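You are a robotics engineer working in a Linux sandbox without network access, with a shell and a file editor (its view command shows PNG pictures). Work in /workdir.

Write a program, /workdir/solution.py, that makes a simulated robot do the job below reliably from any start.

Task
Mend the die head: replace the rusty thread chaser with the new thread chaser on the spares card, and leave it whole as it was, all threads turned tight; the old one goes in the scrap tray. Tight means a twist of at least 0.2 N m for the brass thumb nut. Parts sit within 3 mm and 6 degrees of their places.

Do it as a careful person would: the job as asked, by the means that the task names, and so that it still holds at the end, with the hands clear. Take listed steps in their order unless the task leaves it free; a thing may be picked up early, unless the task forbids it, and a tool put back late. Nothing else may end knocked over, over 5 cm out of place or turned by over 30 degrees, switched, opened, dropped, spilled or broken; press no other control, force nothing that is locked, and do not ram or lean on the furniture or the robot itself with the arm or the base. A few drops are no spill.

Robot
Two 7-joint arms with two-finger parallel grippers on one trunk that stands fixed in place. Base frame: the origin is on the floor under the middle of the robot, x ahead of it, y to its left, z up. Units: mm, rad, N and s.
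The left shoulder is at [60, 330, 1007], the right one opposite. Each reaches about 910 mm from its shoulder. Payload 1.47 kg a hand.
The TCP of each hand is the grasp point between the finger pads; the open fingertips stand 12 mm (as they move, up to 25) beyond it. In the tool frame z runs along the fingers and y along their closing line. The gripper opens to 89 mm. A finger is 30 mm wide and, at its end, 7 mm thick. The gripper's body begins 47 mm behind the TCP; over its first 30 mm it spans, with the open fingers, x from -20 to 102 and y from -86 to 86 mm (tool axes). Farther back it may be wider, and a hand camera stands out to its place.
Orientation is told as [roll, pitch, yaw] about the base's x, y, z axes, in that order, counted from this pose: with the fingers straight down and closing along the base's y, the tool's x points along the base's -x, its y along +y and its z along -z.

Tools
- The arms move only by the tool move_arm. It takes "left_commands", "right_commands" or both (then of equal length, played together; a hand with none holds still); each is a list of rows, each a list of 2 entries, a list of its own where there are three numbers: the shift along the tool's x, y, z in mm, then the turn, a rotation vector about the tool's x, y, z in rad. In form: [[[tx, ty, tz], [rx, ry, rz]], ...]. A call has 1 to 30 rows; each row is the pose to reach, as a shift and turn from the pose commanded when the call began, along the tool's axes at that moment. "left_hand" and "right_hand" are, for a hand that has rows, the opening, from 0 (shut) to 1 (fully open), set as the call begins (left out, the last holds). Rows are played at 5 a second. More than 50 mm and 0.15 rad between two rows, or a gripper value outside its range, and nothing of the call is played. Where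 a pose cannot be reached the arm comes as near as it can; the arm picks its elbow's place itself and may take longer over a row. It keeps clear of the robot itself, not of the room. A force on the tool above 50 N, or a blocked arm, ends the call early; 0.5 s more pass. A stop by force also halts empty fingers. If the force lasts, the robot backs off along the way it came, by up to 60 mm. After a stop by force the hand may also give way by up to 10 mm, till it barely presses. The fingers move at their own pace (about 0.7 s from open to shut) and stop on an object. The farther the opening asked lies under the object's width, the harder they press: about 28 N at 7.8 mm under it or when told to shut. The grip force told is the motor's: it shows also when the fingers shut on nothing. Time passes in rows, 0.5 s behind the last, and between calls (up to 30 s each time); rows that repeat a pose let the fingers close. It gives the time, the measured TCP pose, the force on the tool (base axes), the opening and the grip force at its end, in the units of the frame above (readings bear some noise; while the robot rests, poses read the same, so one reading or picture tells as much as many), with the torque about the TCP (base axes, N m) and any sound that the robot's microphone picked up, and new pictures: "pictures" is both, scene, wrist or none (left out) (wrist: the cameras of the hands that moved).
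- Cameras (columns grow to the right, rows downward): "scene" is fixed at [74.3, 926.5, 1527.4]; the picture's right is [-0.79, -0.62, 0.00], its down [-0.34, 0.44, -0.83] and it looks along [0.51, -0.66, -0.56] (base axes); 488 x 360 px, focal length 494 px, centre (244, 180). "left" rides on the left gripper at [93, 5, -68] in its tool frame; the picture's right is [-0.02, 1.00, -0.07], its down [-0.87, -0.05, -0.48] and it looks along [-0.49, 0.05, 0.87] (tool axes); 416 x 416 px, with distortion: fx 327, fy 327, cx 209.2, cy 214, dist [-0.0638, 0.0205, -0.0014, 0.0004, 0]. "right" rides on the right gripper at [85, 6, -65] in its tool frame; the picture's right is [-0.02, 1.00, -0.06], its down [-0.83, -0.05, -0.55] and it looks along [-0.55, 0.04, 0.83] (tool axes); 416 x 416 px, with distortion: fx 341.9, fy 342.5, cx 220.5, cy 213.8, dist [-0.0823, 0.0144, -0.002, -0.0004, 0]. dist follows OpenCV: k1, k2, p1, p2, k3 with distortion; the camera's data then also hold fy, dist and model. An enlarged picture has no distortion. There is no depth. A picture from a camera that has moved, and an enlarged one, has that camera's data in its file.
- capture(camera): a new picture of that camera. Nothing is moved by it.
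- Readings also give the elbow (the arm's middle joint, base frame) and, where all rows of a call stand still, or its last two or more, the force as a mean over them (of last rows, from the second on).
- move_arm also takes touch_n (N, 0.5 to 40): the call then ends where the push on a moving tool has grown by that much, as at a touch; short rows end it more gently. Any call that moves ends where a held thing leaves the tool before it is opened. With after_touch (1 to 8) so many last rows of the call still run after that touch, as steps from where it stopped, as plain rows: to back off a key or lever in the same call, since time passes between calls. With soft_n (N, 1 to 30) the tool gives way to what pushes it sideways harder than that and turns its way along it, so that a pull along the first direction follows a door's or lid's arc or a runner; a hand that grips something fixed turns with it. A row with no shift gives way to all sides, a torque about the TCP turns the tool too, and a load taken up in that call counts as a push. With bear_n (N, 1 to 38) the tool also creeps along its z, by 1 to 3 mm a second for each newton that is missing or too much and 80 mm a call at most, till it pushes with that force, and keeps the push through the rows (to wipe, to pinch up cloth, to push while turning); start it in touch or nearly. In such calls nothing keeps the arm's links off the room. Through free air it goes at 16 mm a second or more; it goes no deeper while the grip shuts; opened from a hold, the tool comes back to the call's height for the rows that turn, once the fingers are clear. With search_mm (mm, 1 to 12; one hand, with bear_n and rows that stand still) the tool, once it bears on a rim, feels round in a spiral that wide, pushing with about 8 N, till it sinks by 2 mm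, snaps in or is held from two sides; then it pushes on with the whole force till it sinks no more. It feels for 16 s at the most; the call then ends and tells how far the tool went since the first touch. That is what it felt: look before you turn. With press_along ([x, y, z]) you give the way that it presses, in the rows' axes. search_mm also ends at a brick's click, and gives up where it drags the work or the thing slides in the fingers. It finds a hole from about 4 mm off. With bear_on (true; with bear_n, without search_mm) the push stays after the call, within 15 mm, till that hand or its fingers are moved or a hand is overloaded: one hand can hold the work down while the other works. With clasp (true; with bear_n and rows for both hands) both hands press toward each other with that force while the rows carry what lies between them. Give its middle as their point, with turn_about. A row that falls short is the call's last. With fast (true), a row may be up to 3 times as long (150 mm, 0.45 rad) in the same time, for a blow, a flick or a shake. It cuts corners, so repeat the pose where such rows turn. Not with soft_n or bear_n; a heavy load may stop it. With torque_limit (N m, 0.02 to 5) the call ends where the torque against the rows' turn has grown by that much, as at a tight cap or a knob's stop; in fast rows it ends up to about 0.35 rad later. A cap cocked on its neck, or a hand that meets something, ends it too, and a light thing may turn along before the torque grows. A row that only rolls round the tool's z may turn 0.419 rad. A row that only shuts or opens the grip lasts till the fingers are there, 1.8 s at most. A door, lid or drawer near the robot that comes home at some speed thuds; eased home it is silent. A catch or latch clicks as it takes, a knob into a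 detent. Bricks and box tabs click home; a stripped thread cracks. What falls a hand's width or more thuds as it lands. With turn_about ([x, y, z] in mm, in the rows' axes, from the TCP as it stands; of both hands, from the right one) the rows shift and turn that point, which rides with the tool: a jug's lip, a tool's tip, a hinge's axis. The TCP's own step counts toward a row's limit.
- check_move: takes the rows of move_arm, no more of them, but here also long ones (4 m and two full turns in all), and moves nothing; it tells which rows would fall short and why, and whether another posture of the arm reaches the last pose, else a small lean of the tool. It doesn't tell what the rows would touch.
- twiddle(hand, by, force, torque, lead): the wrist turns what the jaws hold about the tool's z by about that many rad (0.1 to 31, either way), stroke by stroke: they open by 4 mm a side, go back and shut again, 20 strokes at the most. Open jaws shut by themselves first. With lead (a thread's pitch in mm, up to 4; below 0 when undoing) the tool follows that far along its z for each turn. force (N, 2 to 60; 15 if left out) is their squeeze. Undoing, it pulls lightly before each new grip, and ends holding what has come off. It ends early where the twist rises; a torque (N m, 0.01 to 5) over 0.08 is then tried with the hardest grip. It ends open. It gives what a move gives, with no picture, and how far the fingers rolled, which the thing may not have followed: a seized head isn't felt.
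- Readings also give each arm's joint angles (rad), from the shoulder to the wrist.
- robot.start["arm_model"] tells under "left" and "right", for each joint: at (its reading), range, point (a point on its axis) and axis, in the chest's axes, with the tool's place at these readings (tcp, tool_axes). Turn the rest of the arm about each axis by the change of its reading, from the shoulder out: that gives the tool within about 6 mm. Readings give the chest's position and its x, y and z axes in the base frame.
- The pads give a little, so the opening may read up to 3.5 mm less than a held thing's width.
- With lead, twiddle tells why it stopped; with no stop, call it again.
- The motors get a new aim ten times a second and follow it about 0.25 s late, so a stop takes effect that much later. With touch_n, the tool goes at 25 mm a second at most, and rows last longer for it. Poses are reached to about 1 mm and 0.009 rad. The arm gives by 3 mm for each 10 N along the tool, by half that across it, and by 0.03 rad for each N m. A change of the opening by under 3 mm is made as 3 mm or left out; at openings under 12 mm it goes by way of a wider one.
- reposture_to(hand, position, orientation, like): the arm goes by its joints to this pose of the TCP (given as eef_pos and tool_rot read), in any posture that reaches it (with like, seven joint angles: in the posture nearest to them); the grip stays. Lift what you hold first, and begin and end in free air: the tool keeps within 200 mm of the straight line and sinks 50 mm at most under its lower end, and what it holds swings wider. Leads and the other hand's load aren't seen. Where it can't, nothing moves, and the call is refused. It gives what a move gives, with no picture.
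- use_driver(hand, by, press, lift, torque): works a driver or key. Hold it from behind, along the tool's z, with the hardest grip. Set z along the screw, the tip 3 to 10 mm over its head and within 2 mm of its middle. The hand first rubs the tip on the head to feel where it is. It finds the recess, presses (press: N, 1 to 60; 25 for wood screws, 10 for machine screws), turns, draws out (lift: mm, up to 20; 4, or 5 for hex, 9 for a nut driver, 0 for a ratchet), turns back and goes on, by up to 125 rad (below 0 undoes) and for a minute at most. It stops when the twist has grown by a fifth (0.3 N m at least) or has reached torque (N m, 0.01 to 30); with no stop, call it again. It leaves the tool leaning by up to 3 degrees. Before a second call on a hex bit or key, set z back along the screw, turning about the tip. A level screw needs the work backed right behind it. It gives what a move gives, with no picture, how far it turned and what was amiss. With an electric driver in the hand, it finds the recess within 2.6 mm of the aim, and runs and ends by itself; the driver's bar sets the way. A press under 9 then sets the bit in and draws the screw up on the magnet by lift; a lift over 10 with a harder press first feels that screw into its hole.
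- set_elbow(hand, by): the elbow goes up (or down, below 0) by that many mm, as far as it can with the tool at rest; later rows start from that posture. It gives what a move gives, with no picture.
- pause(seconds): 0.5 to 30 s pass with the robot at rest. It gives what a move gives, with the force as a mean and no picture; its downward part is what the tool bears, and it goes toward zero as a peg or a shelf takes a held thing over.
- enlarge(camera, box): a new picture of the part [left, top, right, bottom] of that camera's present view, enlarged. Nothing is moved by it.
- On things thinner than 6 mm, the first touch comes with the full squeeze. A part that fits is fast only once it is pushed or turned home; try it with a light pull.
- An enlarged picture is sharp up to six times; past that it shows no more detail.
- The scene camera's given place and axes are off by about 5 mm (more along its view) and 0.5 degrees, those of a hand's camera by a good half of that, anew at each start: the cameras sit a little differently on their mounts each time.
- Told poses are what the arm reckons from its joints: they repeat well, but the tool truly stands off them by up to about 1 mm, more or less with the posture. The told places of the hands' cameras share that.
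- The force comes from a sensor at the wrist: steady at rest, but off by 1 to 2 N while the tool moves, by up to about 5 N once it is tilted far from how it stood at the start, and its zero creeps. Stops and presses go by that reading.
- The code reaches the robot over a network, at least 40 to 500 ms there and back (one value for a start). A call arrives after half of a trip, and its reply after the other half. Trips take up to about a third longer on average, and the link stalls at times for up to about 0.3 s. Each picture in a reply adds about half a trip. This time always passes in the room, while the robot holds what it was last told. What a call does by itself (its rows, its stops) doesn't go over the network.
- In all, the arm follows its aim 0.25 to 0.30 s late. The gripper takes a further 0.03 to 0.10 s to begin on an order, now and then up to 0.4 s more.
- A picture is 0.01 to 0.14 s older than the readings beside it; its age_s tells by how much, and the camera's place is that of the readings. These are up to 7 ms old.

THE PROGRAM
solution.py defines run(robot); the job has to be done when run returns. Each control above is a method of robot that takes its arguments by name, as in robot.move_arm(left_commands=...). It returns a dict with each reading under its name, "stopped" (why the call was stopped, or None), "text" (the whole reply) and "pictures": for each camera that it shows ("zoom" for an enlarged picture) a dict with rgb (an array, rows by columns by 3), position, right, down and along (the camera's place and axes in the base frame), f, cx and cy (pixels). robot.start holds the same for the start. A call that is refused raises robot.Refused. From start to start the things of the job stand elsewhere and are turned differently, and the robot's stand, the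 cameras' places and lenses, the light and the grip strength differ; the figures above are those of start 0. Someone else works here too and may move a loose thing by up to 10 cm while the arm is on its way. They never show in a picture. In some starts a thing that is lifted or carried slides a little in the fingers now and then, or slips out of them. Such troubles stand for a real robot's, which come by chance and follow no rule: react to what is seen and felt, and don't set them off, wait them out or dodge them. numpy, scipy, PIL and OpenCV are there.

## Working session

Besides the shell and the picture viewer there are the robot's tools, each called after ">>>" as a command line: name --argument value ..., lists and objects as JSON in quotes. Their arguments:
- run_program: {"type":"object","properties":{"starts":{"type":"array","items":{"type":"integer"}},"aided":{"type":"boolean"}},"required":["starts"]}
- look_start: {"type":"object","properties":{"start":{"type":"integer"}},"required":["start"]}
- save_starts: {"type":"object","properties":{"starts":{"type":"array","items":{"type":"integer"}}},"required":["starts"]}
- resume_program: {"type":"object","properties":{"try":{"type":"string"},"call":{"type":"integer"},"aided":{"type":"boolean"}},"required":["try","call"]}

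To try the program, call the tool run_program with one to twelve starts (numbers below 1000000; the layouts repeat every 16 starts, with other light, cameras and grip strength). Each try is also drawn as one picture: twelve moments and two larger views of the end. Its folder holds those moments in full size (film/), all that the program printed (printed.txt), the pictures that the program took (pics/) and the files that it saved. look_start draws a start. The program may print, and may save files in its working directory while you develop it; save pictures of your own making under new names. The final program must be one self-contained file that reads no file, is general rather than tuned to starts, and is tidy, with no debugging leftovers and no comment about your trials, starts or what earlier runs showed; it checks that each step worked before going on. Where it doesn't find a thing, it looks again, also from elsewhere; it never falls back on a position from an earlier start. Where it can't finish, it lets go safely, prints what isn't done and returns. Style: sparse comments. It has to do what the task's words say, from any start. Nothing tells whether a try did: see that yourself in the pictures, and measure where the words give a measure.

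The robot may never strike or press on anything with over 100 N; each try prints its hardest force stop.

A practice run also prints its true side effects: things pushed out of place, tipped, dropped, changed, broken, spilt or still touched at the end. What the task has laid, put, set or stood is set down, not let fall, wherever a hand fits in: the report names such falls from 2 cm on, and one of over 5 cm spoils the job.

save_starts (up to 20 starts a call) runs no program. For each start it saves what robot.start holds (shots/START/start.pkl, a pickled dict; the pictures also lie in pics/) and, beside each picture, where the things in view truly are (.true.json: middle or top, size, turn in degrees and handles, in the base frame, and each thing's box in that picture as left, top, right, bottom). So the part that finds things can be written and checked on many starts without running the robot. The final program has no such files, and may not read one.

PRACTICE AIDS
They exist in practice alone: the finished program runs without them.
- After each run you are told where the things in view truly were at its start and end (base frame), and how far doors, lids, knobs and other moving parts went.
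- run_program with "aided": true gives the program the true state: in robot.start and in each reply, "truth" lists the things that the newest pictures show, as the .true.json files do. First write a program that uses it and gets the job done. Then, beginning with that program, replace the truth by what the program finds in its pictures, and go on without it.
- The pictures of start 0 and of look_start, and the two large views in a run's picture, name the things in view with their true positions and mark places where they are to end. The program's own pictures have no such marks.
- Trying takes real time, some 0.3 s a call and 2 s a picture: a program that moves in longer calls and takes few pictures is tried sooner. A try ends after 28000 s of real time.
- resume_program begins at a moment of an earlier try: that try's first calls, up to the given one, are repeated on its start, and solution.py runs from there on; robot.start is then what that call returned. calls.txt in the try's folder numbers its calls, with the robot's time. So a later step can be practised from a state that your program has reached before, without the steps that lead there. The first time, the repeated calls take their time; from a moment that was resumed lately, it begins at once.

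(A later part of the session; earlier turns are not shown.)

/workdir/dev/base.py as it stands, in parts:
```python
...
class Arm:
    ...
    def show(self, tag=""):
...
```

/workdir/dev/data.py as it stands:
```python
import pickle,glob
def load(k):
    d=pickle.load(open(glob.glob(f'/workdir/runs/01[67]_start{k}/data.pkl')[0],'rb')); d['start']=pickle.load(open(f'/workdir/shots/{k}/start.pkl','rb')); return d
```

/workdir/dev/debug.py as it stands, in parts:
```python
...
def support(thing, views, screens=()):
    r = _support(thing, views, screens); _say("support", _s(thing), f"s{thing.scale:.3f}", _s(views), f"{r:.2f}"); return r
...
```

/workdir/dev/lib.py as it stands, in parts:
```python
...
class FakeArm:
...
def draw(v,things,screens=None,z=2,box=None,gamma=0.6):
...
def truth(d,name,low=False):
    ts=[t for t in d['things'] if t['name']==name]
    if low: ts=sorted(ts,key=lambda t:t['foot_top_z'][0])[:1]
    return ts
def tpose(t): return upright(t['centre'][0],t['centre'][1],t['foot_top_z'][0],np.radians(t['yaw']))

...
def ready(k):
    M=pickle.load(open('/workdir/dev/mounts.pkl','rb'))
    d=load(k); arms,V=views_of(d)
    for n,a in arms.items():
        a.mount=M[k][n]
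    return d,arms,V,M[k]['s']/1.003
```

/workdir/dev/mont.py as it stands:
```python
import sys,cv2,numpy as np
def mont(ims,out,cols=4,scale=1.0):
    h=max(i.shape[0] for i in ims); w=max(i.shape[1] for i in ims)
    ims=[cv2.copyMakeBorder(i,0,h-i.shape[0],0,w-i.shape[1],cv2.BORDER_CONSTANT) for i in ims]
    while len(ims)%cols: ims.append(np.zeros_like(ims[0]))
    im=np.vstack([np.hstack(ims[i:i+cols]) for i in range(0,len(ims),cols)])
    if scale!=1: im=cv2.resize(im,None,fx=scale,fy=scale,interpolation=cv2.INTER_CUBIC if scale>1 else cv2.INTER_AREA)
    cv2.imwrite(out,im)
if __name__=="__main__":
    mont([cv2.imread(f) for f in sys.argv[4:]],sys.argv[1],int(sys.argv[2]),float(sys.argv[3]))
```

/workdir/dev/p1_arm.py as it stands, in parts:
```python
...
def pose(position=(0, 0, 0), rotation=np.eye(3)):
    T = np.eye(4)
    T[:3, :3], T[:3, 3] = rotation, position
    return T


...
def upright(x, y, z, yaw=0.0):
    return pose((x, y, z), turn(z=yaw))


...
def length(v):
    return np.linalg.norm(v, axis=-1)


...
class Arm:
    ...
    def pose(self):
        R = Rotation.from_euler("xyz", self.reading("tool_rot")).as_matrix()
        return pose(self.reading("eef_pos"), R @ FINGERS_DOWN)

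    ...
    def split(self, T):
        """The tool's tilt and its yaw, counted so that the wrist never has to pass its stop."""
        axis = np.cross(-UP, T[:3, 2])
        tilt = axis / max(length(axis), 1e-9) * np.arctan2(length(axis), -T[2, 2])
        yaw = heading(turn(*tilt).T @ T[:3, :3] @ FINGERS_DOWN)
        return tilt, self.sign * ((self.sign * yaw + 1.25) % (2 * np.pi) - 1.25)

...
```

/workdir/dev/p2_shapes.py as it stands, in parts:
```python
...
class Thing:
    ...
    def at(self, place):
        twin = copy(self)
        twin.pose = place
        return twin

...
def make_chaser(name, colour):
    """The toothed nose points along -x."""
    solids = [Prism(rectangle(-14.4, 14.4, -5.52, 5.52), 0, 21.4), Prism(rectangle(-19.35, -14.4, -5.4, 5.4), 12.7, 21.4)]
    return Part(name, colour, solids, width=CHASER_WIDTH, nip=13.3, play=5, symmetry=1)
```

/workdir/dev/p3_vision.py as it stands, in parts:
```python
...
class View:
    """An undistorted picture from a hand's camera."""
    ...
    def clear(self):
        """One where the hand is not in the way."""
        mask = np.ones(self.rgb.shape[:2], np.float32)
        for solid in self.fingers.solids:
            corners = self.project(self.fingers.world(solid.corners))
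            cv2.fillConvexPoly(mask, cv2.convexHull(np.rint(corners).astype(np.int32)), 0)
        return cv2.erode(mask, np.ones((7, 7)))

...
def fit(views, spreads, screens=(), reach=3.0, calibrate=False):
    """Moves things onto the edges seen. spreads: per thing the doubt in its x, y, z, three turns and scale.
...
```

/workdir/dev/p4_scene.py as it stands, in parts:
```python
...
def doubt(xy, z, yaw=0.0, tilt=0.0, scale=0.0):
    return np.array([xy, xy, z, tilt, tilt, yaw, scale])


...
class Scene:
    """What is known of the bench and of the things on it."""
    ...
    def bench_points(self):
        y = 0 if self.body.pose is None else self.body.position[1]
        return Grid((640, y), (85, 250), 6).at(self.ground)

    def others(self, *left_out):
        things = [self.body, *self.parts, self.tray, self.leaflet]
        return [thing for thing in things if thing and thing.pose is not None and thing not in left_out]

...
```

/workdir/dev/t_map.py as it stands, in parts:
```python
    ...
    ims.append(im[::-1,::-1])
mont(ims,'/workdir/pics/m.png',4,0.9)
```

```bash
cd /workdir; cat runs/018_start0/printed.txt | cut -c1-400 | tail -8; ls runs/018_start0; grep -v "^ *[0-9]* [lr] " runs/018_start0/log.txt | grep -v "look\|support.*v[0-9]*) 0.[0-4]" | cut -c1-130 | sed 's/^ *//' | head -90; tail -1 runs/018_start0/log.txt
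```

```text
trying again: the new thread chaser slid in the fingers
done
bare.png
calls.txt
film
film.png
log.txt
pics
printed.txt
solution.py
views.pkl
> mend
> find_head
> sweep (-170,-50,50,170)
> retire
< sweep (v0,v1,v2,v3) cpu 0.1
> calibrate (v0,v1,v2,v3)
support die head@[675.4 86.4 739.4 y67.4 t0.0] s0.995 (v0,v1,v2,v3) 0.80
support die head@[661.6 88.9 759.6 y67.6 t0.0] s1.003 (v0,v1,v2,v3) 0.55
support die head@[826.0 97.4 766.1 y72.3 t0.0] s0.975 (v0,v1,v2,v3) 0.52
< find_head None cpu 10.5
> survey
> sweep [-183.64  -73.64   31.36  141.36  246.36  356.36]
> retire
< sweep (v4,v5,v6,v7,v8) cpu 0.2
< survey (v4,v5,v6,v7,v8) cpu 1.6
> calibrate (v4,v5,v6,v7,v8)
> measure_head
> face [675.41  86.36 789.16] 90 0.00 () 80
> face [675.41  86.36 789.16] 90 1.10 (left) 55
> face [675.41  86.36 789.16] 90 2.20 (left) 30
support die head@[675.6 86.8 738.1 y67.7 t0.0] s1.000 (v10,v11,v12) 0.83
> search new thread chaser (v4,v5,v6,v7,v8)
> face [717.6  -46.39 748.75] 125 0.20 () 70
> retire
> face [717.6  -46.39 748.75] 125 1.40 (right) 70
> recognise new thread chaser@[717.6 -46.4 738.1 y7.4 t0.0] (v13,v14)
support new thread chaser@[717.2 -46.8 737.0 y6.2 t0.0] s1.000 (v13,v14) 0.72
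support new thread chaser@[717.2 -46.8 737.0 y6.1 t0.0] s1.000 (v13,v14) 0.73
support new thread chaser@[711.8 -47.3 737.6 y-172.7 t0.0] s1.000 (v13,v14) 0.57
support new thread chaser@[711.8 -47.3 737.6 y-172.7 t0.0] s1.000 (v13,v14) 0.57
< recognise True cpu 1.4
< search None cpu 3.6
> attempt <bound method _wrap.<locals>.g of <<run_path>.Repair object  thumb nut@[690.4 123.0 793.1 y67.7 t0.0]
> remove_nut thumb nut@[690.4 123.0 793.1 y67.7 t0.0]
> unscrew thumb nut@[690.4 123.0 793.1 y67.7 t0.0]
> plan_strokes thumb nut@[690.4 123.0 793.1 y67.7 t0.0]
< plan_strokes (left,0,-0.50,2.30) cpu 0.1
> reach_for thumb nut@[690.4 123.0 793.1 y0.0 t0.0] left [0.0 0.0 39.6 y-28.6 t0.0]
> retire
> recognise thumb nut@[690.4 123.0 793.1 y0.0 t0.0] (v15)
support thumb nut@[690.9 123.0 793.6 y0.0 t0.0] s1.000 (v15) 0.98
< recognise True cpu 0.0
> recognise thumb nut@[690.9 123.0 793.6 y0.0 t0.0] (v15,v16)
support thumb nut@[691.0 122.9 793.0 y0.0 t0.0] s1.000 (v15,v16) 0.93
< recognise True cpu 0.1
support thumb nut@[691.0 122.9 793.0 y0.0 t0.0] s1.000 (v16) 0.95
< reach_for (v15,v16) cpu 0.2
> is_free thumb nut@[690.5 123.3 795.8 y0.0 t0.0]
< is_free False cpu 0.0
> is_free thumb nut@[690.5 123.3 796.3 y0.0 t0.0]
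< is_free False cpu 0.0
> is_free thumb nut@[690.5 123.3 796.9 y0.0 t0.0]
< is_free False cpu 0.0
> is_free thumb nut@[690.5 123.3 797.4 y0.0 t0.0]
< is_free False cpu 0.0
> is_free thumb nut@[690.5 123.3 798.0 y0.0 t0.0]
< is_free False cpu 0.0
> is_free thumb nut@[690.5 123.3 798.5 y0.0 t0.0]
< is_free True cpu 0.0
> take thumb nut@[690.5 123.3 806.5 y0.0 t0.0]
> park
> carry (24)
< carry [573.5 98.0 778.6 y41.6 t0.0] cpu 0.0
> set_down [573.5 98.0 778.6 y41.6 t0.0] 3
> let_go
< set_down True cpu 0.0
> attempt <bound method _wrap.<locals>.g of <<run_path>.Repair object  thumb nut@[660.7 50.7 791.2 y-112.3 t0.0]
> remove_nut thumb nut@[660.7 50.7 791.2 y-112.3 t0.0]
> unscrew thumb nut@[660.7 50.7 791.2 y-112.3 t0.0]
> plan_strokes thumb nut@[660.7 50.7 791.2 y-112.3 t0.0]
< plan_strokes (left,0,-0.60,2.20) cpu 0.2
> reach_for thumb nut@[660.7 50.7 791.2 y0.0 t0.0] left [0.0 0.0 39.6 y-34.4 t0.0]
> recognise thumb nut@[660.7 50.7 791.2 y0.0 t0.0] (v18)
support thumb nut@[660.6 50.6 791.4 y0.0 t0.0] s1.000 (v18) 0.97
< recognise True cpu 0.0
> recognise thumb nut@[660.6 50.6 791.4 y0.0 t0.0] (v18,v19)
support thumb nut@[660.8 50.6 791.1 y0.0 t0.0] s1.000 (v18,v19) 0.96
< recognise True cpu 0.1
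support thumb nut@[660.8 50.6 791.1 y0.0 t0.0] s1.000 (v19) 0.97
< reach_for (v18,v19) cpu 0.2
> is_free thumb nut@[660.8 50.6 796.1 y0.0 t0.0]
< is_free False cpu 0.0
> is_free thumb nut@[660.7 50.6 796.7 y0.0 t0.0]
< is_free False cpu 0.0
> is_free thumb nut@[660.7 50.6 797.2 y0.0 t0.0]
< is_free False cpu 0.0
> is_free thumb nut@[660.6 50.6 797.8 y0.0 t0.0]
< is_free False cpu 0.0
> is_free thumb nut@[660.6 50.6 798.3 y0.0 t0.0]
< is_free False cpu 0.0
 cpu 40.719257934
```

View /workdir/runs/018_start0/film.png

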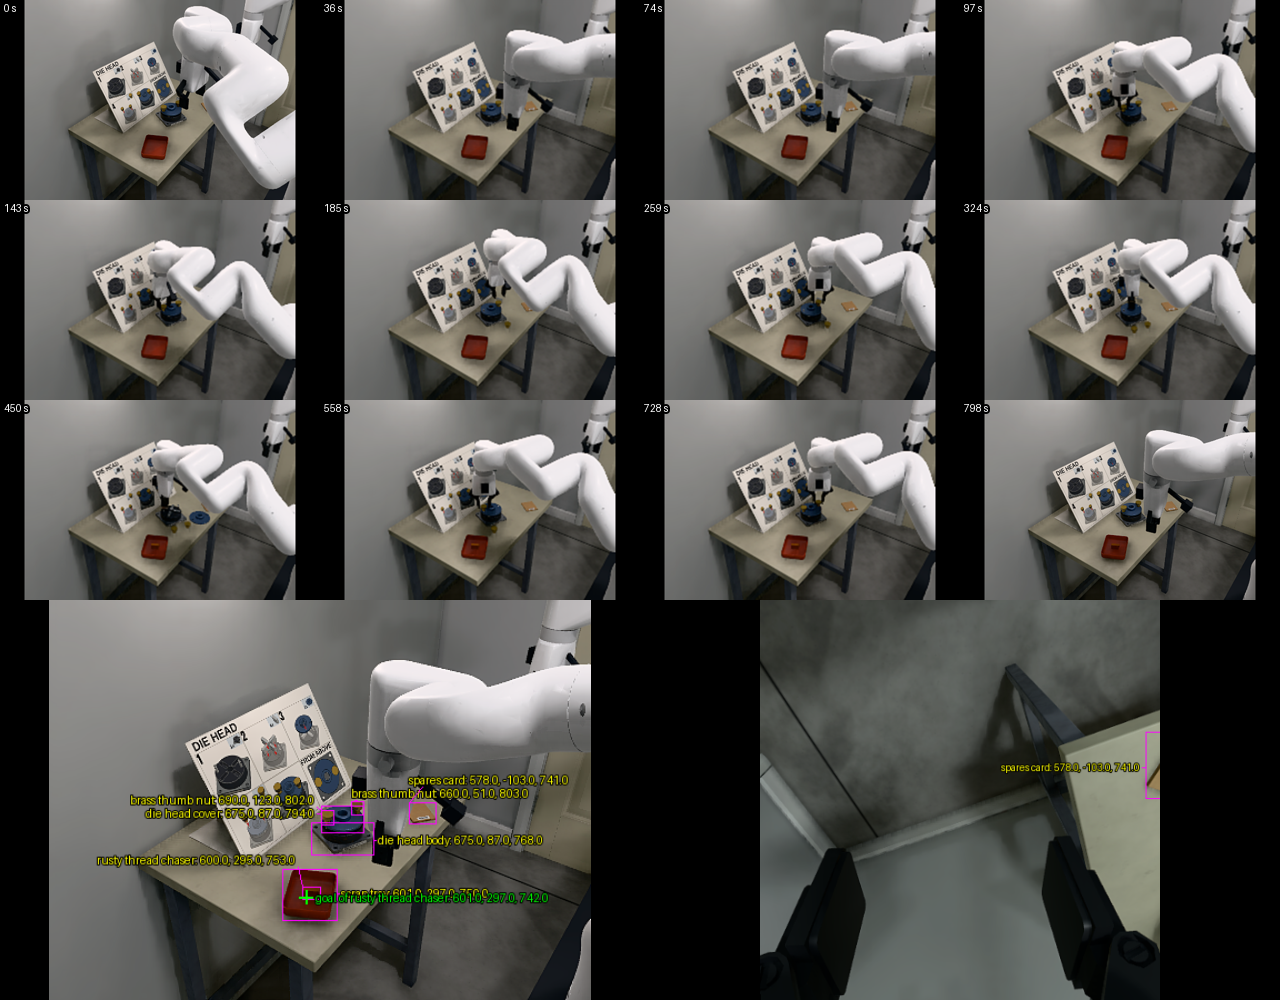

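```bash
cd /workdir && L=runs/018_start0/log.txt; awk '/> fit_spare/{f=1} /> fit_cover/{f=0} f' $L | sed 's/^ *//' | grep -v "^<\|recognise" | cut -c1-150 | sed 's/thread chaser/ch/; s/stopped in row/STOP/' | head -90; echo ......; awk '/> tighten/{f=1} /> attempt/{f=0} f' $L | sed 's/^ *//' | cut -c1-120 | head -44
```

```text
> fit_spare new ch@[717.2 -46.8 737.0 y6.2 t0.0]
> fetch new ch@[717.2 -46.8 737.0 y6.2 t0.0] ([702.0 97.6 763.7 y22.7 t0.0])
> plan new ch@[717.2 -46.8 737.0 y6.2 t0.0] ([702.0 97.6 763.7 y22.7 t0.0])
> pick new ch@[717.2 -46.8 737.0 y6.2 t0.0] left [-1.6 0.0 40.3 y-0.0 t14.3]
> reach_for new ch@[717.2 -46.8 737.0 y6.2 t0.0] left [-1.6 0.0 40.3 y-0.0 t14.3]
387 l 15 [715.2 -47.8 870.5 y6.1 t14.4] e [-0.4 -0.8  0.5] F [-0.2 -0.5 -0.2] M 0.01 w 16.7   
388 l 1 [715.1 -47.5 869.4 y6.1 t14.4] e [-0.5 -0.5 -0.6] F [-0.1 -0.2 -0.5] M 0.01 w 28.8   
look 30
support new ch@[718.2 -46.8 736.7 y5.8 t0.0] s1.000 (v30) 0.76
support new ch@[713.8 -47.3 743.8 y5.7 t0.0] s1.000 (v30) 0.68
support new ch@[768.8 -86.1 738.0 y91.3 t0.0] s1.000 (v30) 0.21
support new ch@[713.4 -47.3 736.6 y-174.3 t0.0] s1.000 (v30) 0.73
support new ch@[707.5 -47.9 743.8 y-174.0 t0.0] s1.000 (v30) 0.62
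support new ch@[768.9 -90.3 738.0 y-88.5 t0.0] s1.000 (v30) 0.20
392 l 8 [716.2 -47.0 793.4 y5.7 t14.3] e [-0.4  0.   0.3] F [-0.4 -0.1 -0.3] M 0.01 w 16.7   
look 31
support new ch@[717.2 -46.4 738.7 y4.3 t0.0] s1.000 (v30,v31) 0.68
support new ch@[712.9 -46.6 743.3 y4.9 t0.0] s1.000 (v30,v31) 0.65
support new ch@[697.7 -48.1 743.2 y4.7 t0.0] s1.000 (v30,v31) 0.35
support new ch@[712.5 -47.0 737.6 y-175.0 t0.0] s1.000 (v30,v31) 0.65
support new ch@[709.2 -46.9 743.2 y-174.8 t0.0] s1.000 (v30,v31) 0.66
support new ch@[692.3 -48.5 743.6 y-175.1 t0.0] s1.000 (v30,v31) 0.36
support new ch@[717.2 -46.4 738.7 y4.3 t0.0] s1.000 (v31) 0.80
394 l 2 [714.9 -46.5 794.5 y4.1 t14.3] e [-0.7  0.1 -0.5] F [-0.1 -0.1 -0.8] M 0.02 w 16.7 {'touch_n': 6}  
395 l 2 [716.2 -46.7 795.9 y4.7 t14.4] e [-0.1 -0.1  0.3] F [-0.4 -0.2 -0.5] M 0.01 w 16.7 {'touch_n': 6}  
396 l 2 [715.4 -47.2 795.0 y4.2 t14.4] e [-0.3 -0.7  0.3] F [-0.2 -0.2 -0.4] M 0.02 w 16.7 {'touch_n': 6}  
397 l 2 [715.6 -45.8 795.0 y4.2 t14.4] e [-0.3  0.   0.2] F [-0.4 -0.3 -0.4] M 0.02 w 16.7 {'touch_n': 6}  
399 l 2 [715.5 -45.6 779.0 y4.2 t14.4] e [-0.1  1.   0.1] F [-0.3  0.  -0.5] M 0.0 w 16.7 {'touch_n': 6}  
400 l 2 [715.4 -47.1 778.9 y4.5 t14.1] e [-0.3  0.4  0. ] F [-0.5 -0.1 -0.5] M 0.01 w 16.7 {'touch_n': 6}  
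401 l 2 [715.7 -46.2 778.2 y4.2 t14.4] e [-0.2  0.8 -0.7] F [-0.3 -0.1 -0.3] M 0.01 w 16.7 {'touch_n': 6}  
402 l 2 [715.2 -46.8 779.9 y4.2 t14.4] e [-0.6  0.5  0.2] F [-0.2 -0.2 -0.4] M 0.02 w 16.7 {'touch_n': 6}  
403 l 1 [715.1 -46.7 779.6 y4.1 t14.4] e [-0.5 -0.1  0.7] F [-0.3  0.  -0.5] M 0.01 w 11.5   
> take new ch@[717.2 -46.4 738.7 y4.3 t0.0]
look 32
405 l 5 [715.5 -47.1 797.0 y4.1 t14.4] e [-0.1 -0.5  0.1] F [-0.3 -0.1 -1. ] M 0.01 w 11.5 {'touch_n': 25}  
> insert new ch@[717.9 -46.3 738.7 y2.7 t0.0] 37.75
> offer new ch@[717.9 -46.3 738.7 y2.7 t0.0] 37.75
> carry ([702.0 97.6 763.7 y22.7 t0.0])
408 l 11 [699.3 96.8 870.8 y24.1 t14.6] e [-0.1  0.3  0.8] F [-0.3 -0.3 -1. ] M 0.02 w 11.5   
look 33
> track_head (v33) [702.0 97.6 763.7 y22.7 t0.0]
support die head@[676.1 86.6 737.9 y67.7 t0.0] s1.000 (v33) 0.87
410 l 5 [699.4 96.0 831.2 y24.1 t14.5] e [-0.4 -0.5  0.2] F [-0.5 -0.3 -1.1] M 0.01 w 11.5   
look 34
!! offer Trouble('the new ch slid in the fingers')
!! insert Trouble('the new ch slid in the fingers')
!! fit_spare Trouble('the new ch slid in the fingers')
> recover new ch@[701.8 97.2 790.1 y22.6 t0.0] the new thread chaser slid in the fingers
411 l 3 [699.5 96.2 831.4 y24.1 t14.6] e [-0.3 -0.3  0.4] F [-0.2 -0.2 -0.8] M 0.01 w 11.5   
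413 l 4 [699.7 96.4 870.0 y24.1 t14.5] e [0.2 0.2 0.1] F [-0.2 -0.2 -1.1] M 0.0 w 11.5   
> park
> carry (24)
415 l 7 [543.8 149.0 870.0 y30.6 t10.1] e [-0.3  0.7  0.1] F [-0.3 -0.2 -1.1] M 0.01 w 11.5   
> set_down [544.1 148.3 777.5 y30.5 t10.3] 3
416 l 4 [544.1 147.5 809.9 y30.5 t10.2] e [ 0.  -0.8  0.4] F [-0.1 -0.2 -1. ] M 0.02 w 11.5   
419 l 14 [544.6 148.2 780.5 y30.6 t10.2] e [0. 0. 0.] F [-0.1 -0.2 -0.2] M 0.01 w 11.5 {'touch_n': 3.5} STOP 11 (left hand): the force on th
> carry (24)
421 l 9 [547.5 183.8 870.3 y30.5 t10.6] e [-0.6 -0.5  0.4] F [-0.2 -0.3 -1. ] M 0.02 w 11.5   
> set_down [548.1 184.3 777.5 y30.5 t10.3] 5
423 l 4 [547.6 184.1 809.9 y30.5 t10.6] e [-0.5 -0.2  0.4] F [-0.3 -0.1 -0.9] M 0.01 w 11.5   
426 l 14 [547.8 184.0 780.4 y30.5 t10.6] e [0. 0. 0.] F [-0.3  0.2 -0.2] M 0.01 w 11.5 {'touch_n': 3.5} STOP 11 (left hand): the force on th
> let_go
427 l 1 [547.8 183.9 780.4 y30.5 t10.6] e [ 0.  -0.1  0. ] F [-0.1 -0.1 -0.5] M 0.01 w 16.7   
428 l 4 [548.2 184.6 796.6 y30.5 t10.6] e [0.4 0.6 0.2] F [-0.1 -0.3 -0.8] M 0.01 w 16.7 {'touch_n': 15}  
> fit_spare new ch@[547.9 184.2 740.8 y30.0 t0.0]
> fetch new ch@[547.9 184.2 740.8 y30.0 t0.0] ([702.3 97.6 763.6 y22.7 t0.0])
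> plan new ch@[547.9 184.2 740.8 y30.0 t0.0] ([702.3 97.6 763.6 y22.7 t0.0])
> pick new ch@[547.9 184.2 740.8 y30.0 t0.0] left [0.0 0.0 38.2 y-0.0 t0.0]
> reach_for new ch@[547.9 184.2 740.8 y30.0 t0.0] left [0.0 0.0 38.2 y-0.0 t0.0]
430 l 8 [548.4 184.3 869.9 y29.9 t0.3] e [0.5 0.1 0. ] F [-0.1 -0.1 -0.4] M 0.01 w 16.7   
431 l 1 [548.4 184.2 869.9 y29.9 t0.3] e [0.5 0.  0. ] F [-0.1 -0.2 -0.5] M 0.0 w 28.8   
look 35
support new ch@[547.6 183.3 740.7 y29.0 t0.0] s1.000 (v35) 0.83
support new ch@[548.6 183.8 737.9 y28.9 t0.0] s1.000 (v35) 0.83
support new ch@[586.4 165.6 737.9 y101.7 t0.0] s1.000 (v35) 0.37
support new ch@[542.6 180.5 740.6 y-150.7 t0.0] s1.000 (v35) 0.64
support new ch@[544.4 181.1 737.5 y-149.7 t0.0] s1.000 (v35) 0.65
support new ch@[587.2 161.6 737.9 y-73.7 t0.0] s1.000 (v35) 0.30
435 l 7 [546.8 183.8 794.3 y28.9 t0.4] e [-0.8  0.5 -0.7] F [-0.2 -0.2 -0.4] M 0.02 w 16.7   
look 36
support new ch@[548.0 183.8 739.3 y29.4 t0.0] s1.000 (v35,v36) 0.75
support new ch@[548.6 184.1 737.9 y29.4 t0.0] s1.000 (v35,v36) 0.75
support new ch@[533.6 175.9 743.9 y28.8 t0.0] s1.000 (v35,v36) 0.37
support new ch@[542.6 180.9 740.0 y-151.7 t0.0] s1.000 (v35,v36) 0.56
support new ch@[543.9 181.5 738.1 y-151.4 t0.0] s1.000 (v35,v36) 0.60
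support new ch@[529.7 173.9 744.0 y-151.9 t0.0] s1.000 (v35,v36) 0.37
support new ch@[548.0 183.8 739.3 y29.4 t0.0] s1.000 (v36) 0.71
437 l 2 [547.9 184.2 793.7 y29.4 t0.4] e [-0.1  0.4  0.1] F [ 0.  -0.2 -0.3] M 0.01 w 16.7 {'touch_n': 6}  
438 l 2 [548.4 183.6 793.8 y29.4 t0.4] e [0.3 0.3 0.3] F [-0.1 -0.1 -0.5] M 0.01 w 16.7 {'touch_n': 6}  
439 l 2 [547.8 183.9 793.5 y29.4 t0.3] e [0.1 0.4 0.3] F [-0.2 -0.1  0.2] M 0.0 w 16.7 {'touch_n': 6}  
......
> tighten thumb nut@[690.5 122.7 793.9 y0.0 t0.0] 0 2.30 -0.50
638 l 1 [689.9 123.7 831.9 y3.2 t0.3] e [0.1 0.  0.1] F [-0.1 -0.3 -0.5] M 0.01 w 36.0   
640 l 9 [690.9 122.4 834.1 y132.0 t0.1] e [ 0.4 -0.3  0.6] F [ 0.  -0.3 -0.6] M 0.01 w 36.0   
641 l 1 [690.3 123.4 833.7 y132.0 t0.2] e [-0.2  0.7  0.2] F [-0.8  1.1 -0.4] M 0.02 w 27.2   
642 l 3 [690.3 123.3 833.7 y127.8 t0.1] e [-0.2  0.6  0.2] F [-2.7  1.7  0.4] M 0.2 w 26.8   
643 l 3 [690.3 123.2 833.7 y123.3 t0.1] e [-0.2  0.5  0.2] F [-2.4  1.9  0.2] M 0.23 w 26.8   
645 l 3 [690.3 123.2 833.7 y118.9 t0.1] e [-0.2  0.5  0.2] F [-0.3  0.  -0.4] M 0.26 w 26.8   
646 l 3 [690.3 123.1 833.6 y114.1 t0.1] e [-0.2  0.4  0.1] F [-0.2 -0.5 -0.5] M 0.31 w 26.8   
647 l 3 [690.3 123.0 833.6 y109.8 t0.1] e [-0.2  0.3  0.1] F [-0.1 -0.6 -0.7] M 0.34 w 26.8   
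648 l 3 [690.3 122.9 833.6 y105.2 t0.1] e [-0.2  0.2  0.1] F [-0.4 -0.4 -0.6] M 0.35 w 27.2   
649 l 1 [690.3 122.9 833.6 y104.6 t0.1] e [-0.2  0.2  0.1] F [-0.1 -0.4 -0.5] M 0.01 w 36.0   
651 l 4 [690.3 122.7 849.7 y104.6 t0.1] e [-0.2 -0.   0.2] F [ 0.1 -0.6 -0.5] M 0.02 w 36.0 {'touch_n': 15}  
< fit_nut None cpu 2.2
< attempt None cpu 2.2
> tighten thumb nut@[660.6 50.6 792.0 y0.0 t0.0] 0 2.20 -0.60
779 l 1 [660.6 51.2 830.7 y59.2 t0.1] e [ 0.   0.  -0.1] F [-0.1 -0.3 -0.2] M 0.0 w 36.0   
781 l 6 [660.3 50.8 832.1 y126.3 t0.3] e [-0.3  0.2  0.5] F [-0.1 -0.3 -0.2] M 0.02 w 36.0   
782 l 1 [660.3 50.8 831.9 y126.3 t0.3] e [-0.3  0.2  0.3] F [ 0.2 -0.3 -0.3] M 0.02 w 26.8   
783 l 3 [660.3 50.8 831.9 y122.2 t0.2] e [-0.3  0.2  0.3] F [-1.5  0.3  0.9] M 0.14 w 26.8   
785 l 3 [660.3 50.9 831.8 y117.7 t0.3] e [-0.3  0.3  0.2] F [-1.4  0.2  0.5] M 0.18 w 26.8   
786 l 3 [660.3 50.9 831.8 y113.2 t0.3] e [-0.3  0.3  0.2] F [-1.6 -0.5  0.2] M 0.18 w 26.8   
787 l 3 [660.3 50.9 831.8 y108.6 t0.2] e [-0.3  0.3  0.2] F [-2.5  1.1  0.7] M 0.28 w 26.8   
788 l 3 [660.4 50.8 831.8 y104.1 t0.2] e [-0.2  0.2  0.2] F [-0.7 -0.1 -0.2] M 0.3 w 26.8   
790 l 3 [660.3 50.8 831.8 y99.4 t0.2] e [-0.3  0.2  0.2] F [-0.1 -0.7 -0.2] M 0.35 w 26.8   
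790 l 1 [660.3 50.8 831.8 y98.8 t0.2] e [-0.3  0.2  0.2] F [-0.3 -0.6 -0.5] M 0.02 w 36.0   
792 l 4 [660.6 50.8 847.7 y98.8 t0.3] e [-0.   0.2  0.1] F [-0.3 -0.7 -0.5] M 0.0 w 36.0 {'touch_n': 15}  
< mend None cpu 40.2
> retire
796 l 16 [407.5 338.7 999.9 y17.6 t0.2] e [-2.5 -1.3 -0.1] F [-0.1 -0.4 -0.4] M 0.02 w 36.0   
798 l 2 [409.8 339.6 999.8 y17.3 t0.2] e [-0.2 -0.4 -0.2] F [-0.2 -0.4 -0.4] M 0.01 w 36.0   
cpu 40.719257934
```

```bash
cd /workdir/dev && cat >> lib.py <<'E'
_cache={}
def recorded(run,n):
    if run not in _cache: _cache.clear(); _cache[run]=pickle.load(open(f'/workdir/runs/{run}/views.pkl','rb'))
    r=_cache[run][n]; a=FakeArm(r['side']); a.bracket,a.mount,a.opening=r['bracket'],r['mount'],r['w']
    T=r['told']; p=dict(rgb=cv2.imdecode(r['rgb'],1),position=T[:3,3],right=T[:3,0],down=T[:3,1],along=T[:3,2],f=r['f'],cx=r['centre'][0]+.5,cy=r['centre'][1]+.5)
    sc=Scene()
    for t,P in zip([sc.body]+sc.parts,r['poses']): t.pose=P; t.scale=r['scale']
    v=View(p,a,sc.bench_points()); v.scene=sc; v.held=None if r['held'] is None else sc.parts[r['held']]; v.in_hand=r['in_hand']; v.n=n
    if v.held: v.held.pose=v.tool@v.in_hand
    return v
E
cat > show.py <<'E'
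from lib import *
# show.py cols zoom run:n,n,n ...   (suffix r = raw)
ims=[]
for a in sys.argv[3:]:
    run,ns=a.split(':')
    for n in ns.split(','):
        v=recorded(run,int(n.rstrip('r'))); im=draw(v,[] if n.endswith('r') else v.scene.others()+[v.fingers],z=2,gamma=0.75)
        cv2.putText(im,f'{run}:{n}',(5,28),0,1,(0,255,255),2); ims.append(im)
mont(ims,'/workdir/pics/m.png',int(sys.argv[1]),float(sys.argv[2])/2)
E
python3 show.py 3 1.4 018_start0:30,31,32,34,36,37
```

```text
(no output)
```

View /workdir/pics/m.png

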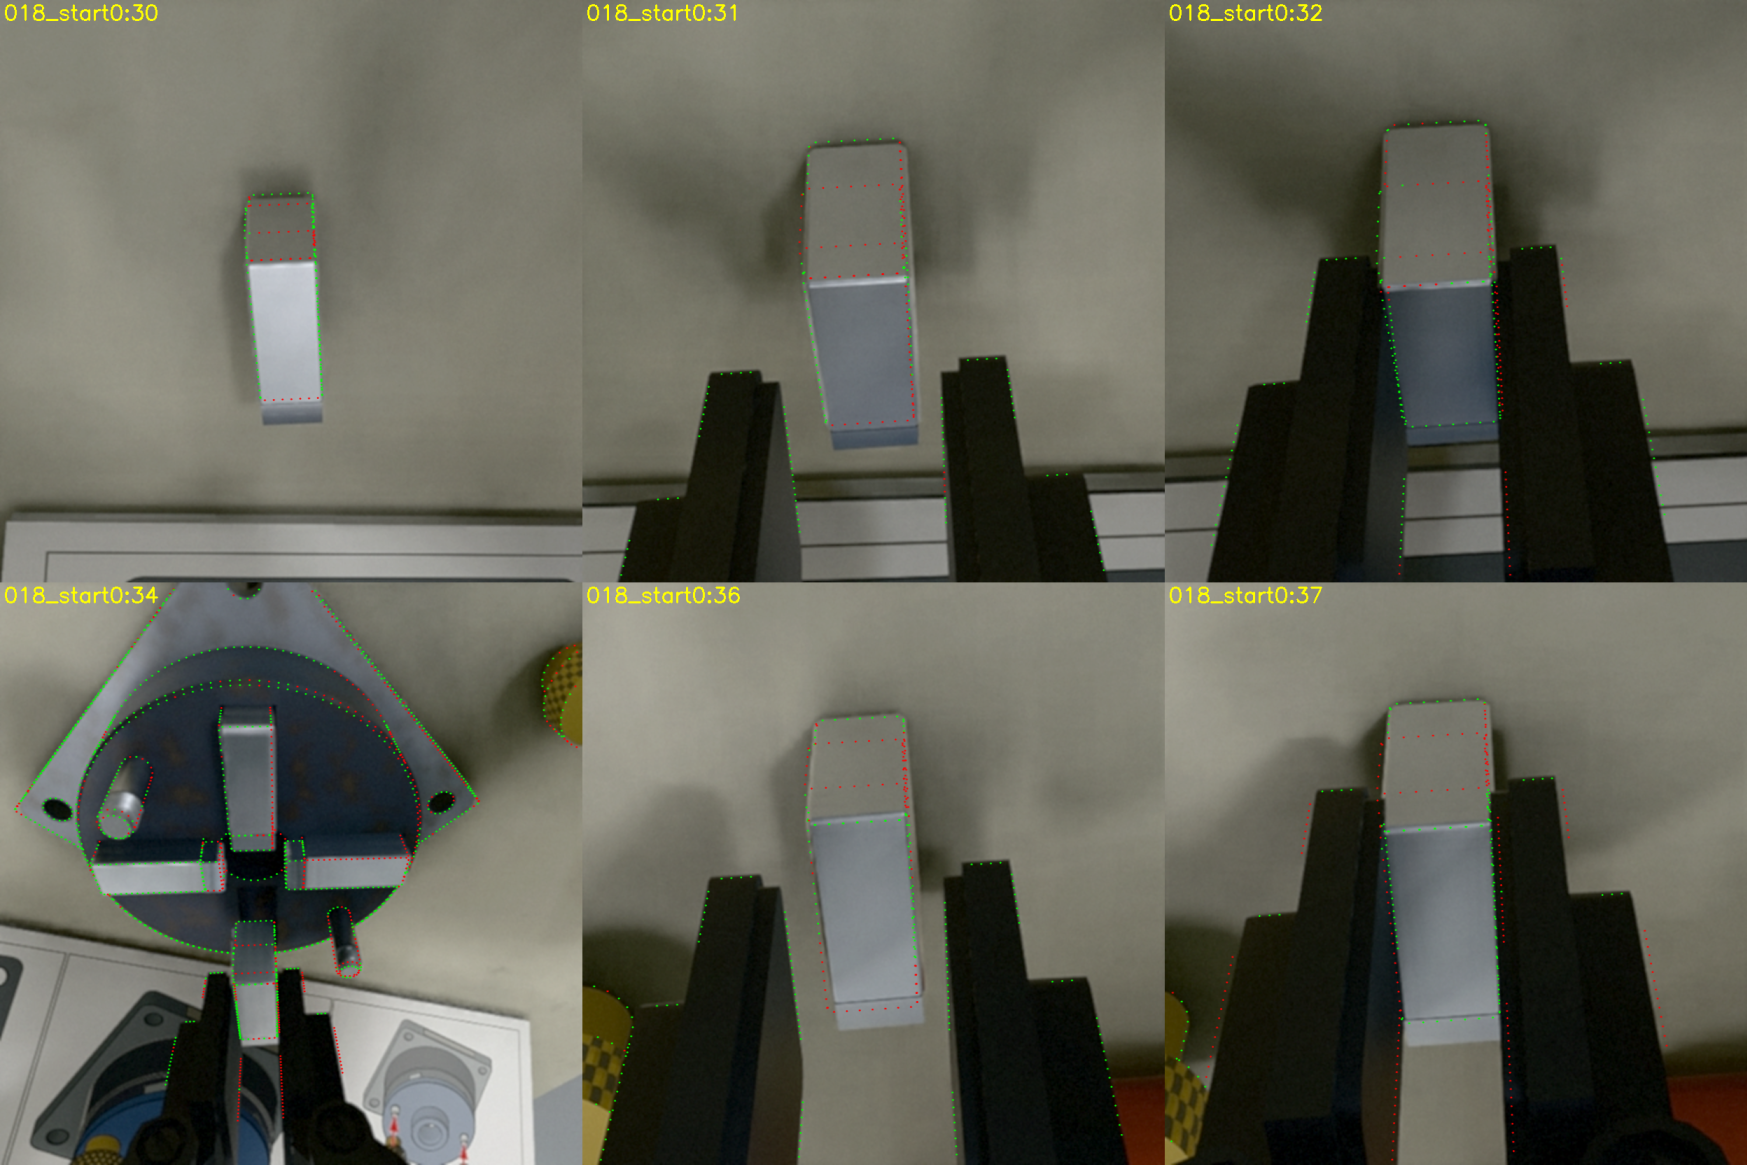

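```bash
cd /workdir/dev && export OMP_NUM_THREADS=1; cat > t_flip.py <<'E'
from lib import *
def test(c,P,vs):
    r=[]
    for dx,a in((0,0),(0,np.pi),(-5,np.pi),(-5,0),(5,0),(5,np.pi)):
        t=c.at(P@upright(dx*c.scale,0,0,a)); fit(vs,{t:doubt(3,.7,.08)},reach=2.5); r.append(support(t,vs) if length(t.position-P[:3,3])>2.5 or a or not dx else 0)
    return np.round([r[0],r[0]-r[1],r[0]-max(r[2:])],2)
for k in range(16):
    d,arms,V,s=ready(k); c=make_chaser('n','steel'); c.scale=s; P=tpose(truth(d,'thread chaser',True)[0])@pose((2.4,0,0))
    print(k,*[test(c,P,vs) for vs in (V[-2:],V[-2:-1],V[-1:])])
c.scale=1
for ns in ((13,14),(30,),(31,),(30,31),(32,)):
    print(ns,test(c,upright(717.2,-46.8,738,np.radians(-174)),[recorded('018_start0',n) for n in ns]))
E
python3 t_flip.py; cd ..; L=runs/018_start0/log.txt; awk '/> offer/{n++; f=n>1} /> let_go|> regrip|> is_free/{f=0} f' $L | sed 's/^ *//' | grep "^[0-9]\|offer\|support" | cut -c1-140 | sed 's/thread chaser/ch/; s/stopped in row/STOP/' | head -48
```

```text
0 [0.79 0.12 0.19] [0.83 0.08 0.19] [0.82 0.14 0.21]
1 [0.81 0.1  0.22] [0.88 0.14 0.27] [0.81 0.09 0.21]
2 [0.84 0.15 0.26] [0.86 0.12 0.13] [0.81 0.15 0.23]
3 [0.82 0.13 0.21] [0.83 0.14 0.17] [0.84 0.12 0.26]
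4 [0.82 0.1  0.18] [0.84 0.08 0.21] [0.79 0.11 0.16]
5 [0.78 0.06 0.2 ] [0.76 0.08 0.12] [0.81 0.06 0.22]
6 [0.83 0.09 0.2 ] [0.89 0.1  0.26] [0.77 0.07 0.17]
7 [0.84 0.14 0.23] [0.88 0.12 0.27] [0.79 0.14 0.16]
8 [0.81 0.13 0.21] [0.78 0.1  0.17] [0.89 0.13 0.13]
9 [0.81 0.07 0.16] [0.85 0.06 0.19] [0.77 0.08 0.08]
10 [0.92 0.15 0.27] [0.94 0.16 0.29] [0.91 0.14 0.26]
11 [0.86 0.11 0.21] [0.84 0.11 0.23] [0.9  0.11 0.19]
12 [0.81 0.09 0.17] [0.81 0.08 0.18] [0.82 0.14 0.13]
13 [0.86 0.16 0.23] [0.85 0.17 0.24] [0.86 0.15 0.23]
14 [0.85 0.07 0.24] [0.89 0.13 0.33] [0.86 0.06 0.22]
15 [0.85 0.15 0.25] [0.87 0.15 0.16] [0.84 0.1  0.22]
(13, 14) [0.85 0.12 0.2 ]
(30,) [0.86 0.11 0.14]
(31,) [0.88 0.07 0.17]
(30, 31) [0.83 0.14 0.17]
(32,) [0.93 0.1  0.18]
> offer new ch@[547.5 183.8 739.3 y28.2 t0.0] 37.75
448 l 12 [702.7 97.5 869.4 y24.2 t0.2] e [-0.  -0.2 -0.5] F [-0.1 -0.1 -0.8] M 0.01 w 11.5   
support die head@[675.9 86.6 738.0 y67.7 t0.0] s1.000 (v38) 0.87
450 l 5 [702.6 97.6 828.0 y24.2 t0.2] e [ 0.1 -0.  -0.2] F [ 0.  -0.1 -0.8] M 0.01 w 11.5   
support new ch@[703.5 98.2 788.9 y23.8 t1.7] s1.000 (v39) 0.85
support die head@[676.0 86.7 737.9 y67.6 t0.0] s1.000 (v38,v39) 0.86
452 l 3 [702.7 97.8 815.9 y24.2 t0.2] e [ 0.1  0.1 -0.2] F [-0.2 -0.3 -0.7] M 0.01 w 11.5   
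453 l 2 [702.8 97.6 816.3 y24.2 t0.2] e [ 0.2 -0.1  0.2] F [-0.2 -0.3 -0.9] M 0.01 w 11.5 {'touch_n': 6}  
454 l 2 [702.8 97.7 816.0 y23.7 t0.2] e [ 0.4 -0.2  0. ] F [-0.1 -0.1 -0.9] M 0.01 w 11.5 {'touch_n': 6}  
< offer 14.05 cpu 1.2
456 l 18 [702.4 97.5 814.1 y23.7 t0.2] e [0. 0. 0.] F [-0.6 -0.1 -0.4] M 0.01 w 11.5 {'touch_n': 4} STOP 6 (left hand): the force 
459 l 5 [702.0 97.8 803.1 y22.7 t0.3] e [0. 0. 0.] F [-0.3 -0.2  0. ] M 0.0 w 11.5 {'bear_n': 8, 'search_mm': 2.5} STOP 5 (left ha
> offer cover@[568.4 7.4 738.0 y67.0 t0.0] 61.10
488 l 12 [676.0 86.9 869.9 y37.0 t0.2] e [0.6 0.6 0. ] F [-0.2 -0.2 -4.6] M 0.02 w 38.9   
support die head@[675.7 86.6 738.3 y67.7 t0.0] s1.000 (v43) 0.86
490 l 4 [675.7 85.8 844.8 y36.9 t0.2] e [ 0.5 -0.4 -0.2] F [-0.2 -0.1 -4.3] M 0.01 w 38.9   
support cover@[675.7 85.9 813.7 y67.2 t0.2] s1.000 (v44) 0.78
support die head@[675.7 86.6 738.0 y67.7 t0.0] s1.000 (v43,v44) 0.85
492 l 3 [675.1 85.9 831.5 y36.9 t0.3] e [-0.1 -0.3 -1.2] F [-0.1 -0.2 -4.2] M 0.01 w 38.9   
493 l 2 [675.2 85.8 832.0 y36.9 t0.2] e [ 0.  -0.4 -0.7] F [-0.1 -0.2 -4.1] M 0.01 w 38.9 {'touch_n': 6}  
494 l 2 [675.3 86.0 832.8 y37.5 t0.2] e [ 0.2 -0.7 -0.7] F [ 0.1 -0.2 -4.3] M 0.0 w 38.9 {'touch_n': 6}  
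< offer 15.90 cpu 1.0
499 l 19 [675.9 86.8 816.4 y37.4 t0.2] e [0. 0. 0.] F [ 0.3 -0.4 -2.7] M 0.0 w 38.9 {'touch_n': 4} STOP 19 (left hand): the force 
> offer thumb nut@[573.8 98.2 739.0 y0.0 t0.0] 61.10
524 l 21 [690.7 122.3 869.9 y131.7 t0.6] e [ 0.  -0.5 -0.1] F [ 0.  -0.1 -1. ] M 0.01 w 27.2   
support die head@[675.9 86.7 738.2 y67.6 t0.0] s1.000 (v48) 0.84
526 l 3 [691.1 122.7 851.8 y131.6 t0.6] e [ 0.2 -0.2 -1. ] F [ 0.1 -0.4 -1.1] M 0.01 w 27.2   
support thumb nut@[690.2 123.7 811.4 y67.5 t1.2] s1.000 (v49) 0.93
support die head@[675.8 86.7 737.9 y67.6 t0.0] s1.000 (v48,v49) 0.82
528 l 3 [690.7 123.2 838.6 y131.7 t0.5] e [-0.1  0.3 -2. ] F [ 1.5  0.  -2.7] M 0.01 w 27.2   
529 l 2 [690.7 123.2 838.6 y131.6 t0.5] e [-0.1  0.3 -2. ] F [ 1.4  0.8 -3.7] M 0.01 w 27.2 {'touch_n': 6}  
530 l 2 [690.6 122.3 842.0 y132.0 t0.6] e [-0.3 -0.3 -0.6] F [ 0.  -0.5 -0.8] M 0.02 w 27.2 {'touch_n': 6}  
531 l 2 [690.9 122.6 840.8 y131.5 t0.5] e [-0.2 -0.5 -0.4] F [ 0.6 -0.4 -1. ] M 0.01 w 27.2 {'touch_n': 6}  
532 l 2 [690.8 122.8 840.8 y132.0 t0.2] e [-0.2 -0.6 -0.2] F [ 0.5 -2.4 -1.1] M 0.01 w 27.2 {'touch_n': 6}  
< offer 10.10 cpu 1.2
534 l 8 [690.9 122.7 840.7 y132.0 t0.1] e [0. 0. 0.] F [ 0.  -1.5  0. ] M 0.0 w 27.2 {'touch_n': 3.5} STOP 5 (left hand): the forc
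535 l 2 [690.7 122.8 840.7 y132.0 t0.3] e [-0.2  0.1  1.5] F [ 1.4 -2.1  1.2] M 0.01 w 27.2   
537 l 8 [689.5 123.9 839.5 y-28.5 t0.3] e [-1.4  1.2  0.9] F [-2.9 -0.4  2.8] M 0.02 w 27.2 {'torque_limit': 0.15}  
> offer thumb nut@[602.2 161.7 739.1 y0.0 t0.0] 61.10
675 l 20 [661.0 49.7 869.5 y125.8 t0.4] e [ 0.1 -0.8 -0.4] F [-0.4 -0.3 -1.1] M 0.03 w 27.2   
support die head@[675.3 87.0 738.4 y68.3 t0.0] s1.000 (v53) 0.83
677 l 3 [660.5 50.9 852.6 y126.7 t0.3] e [-0.3  0.3 -0.3] F [ 0.  -0.4 -1.2] M 0.02 w 27.2   
support thumb nut@[659.9 52.0 812.1 y-111.8 t0.6] s1.000 (v54) 0.87
support die head@[675.3 87.1 738.2 y68.3 t0.0] s1.000 (v53,v54) 0.83
678 l 3 [660.7 50.7 840.7 y126.7 t0.3] e [-0.1 -0.  -0. ] F [-0.3 -0.3 -1.1] M 0.02 w 27.2   
680 l 2 [660.7 50.6 840.9 y126.7 t0.3] e [-0.1 -0.1  0.2] F [ 0.1 -0.2 -1. ] M 0.02 w 27.2 {'touch_n': 6}  
< offer 10.10 cpu 0.8
681 l 8 [661.0 50.4 838.7 y126.7 t0.2] e [0. 0. 0.] F [-0.8 -0.3 -0.1] M 0.02 w 27.2 {'touch_n': 3.5} STOP 4 (left hand): the forc
```

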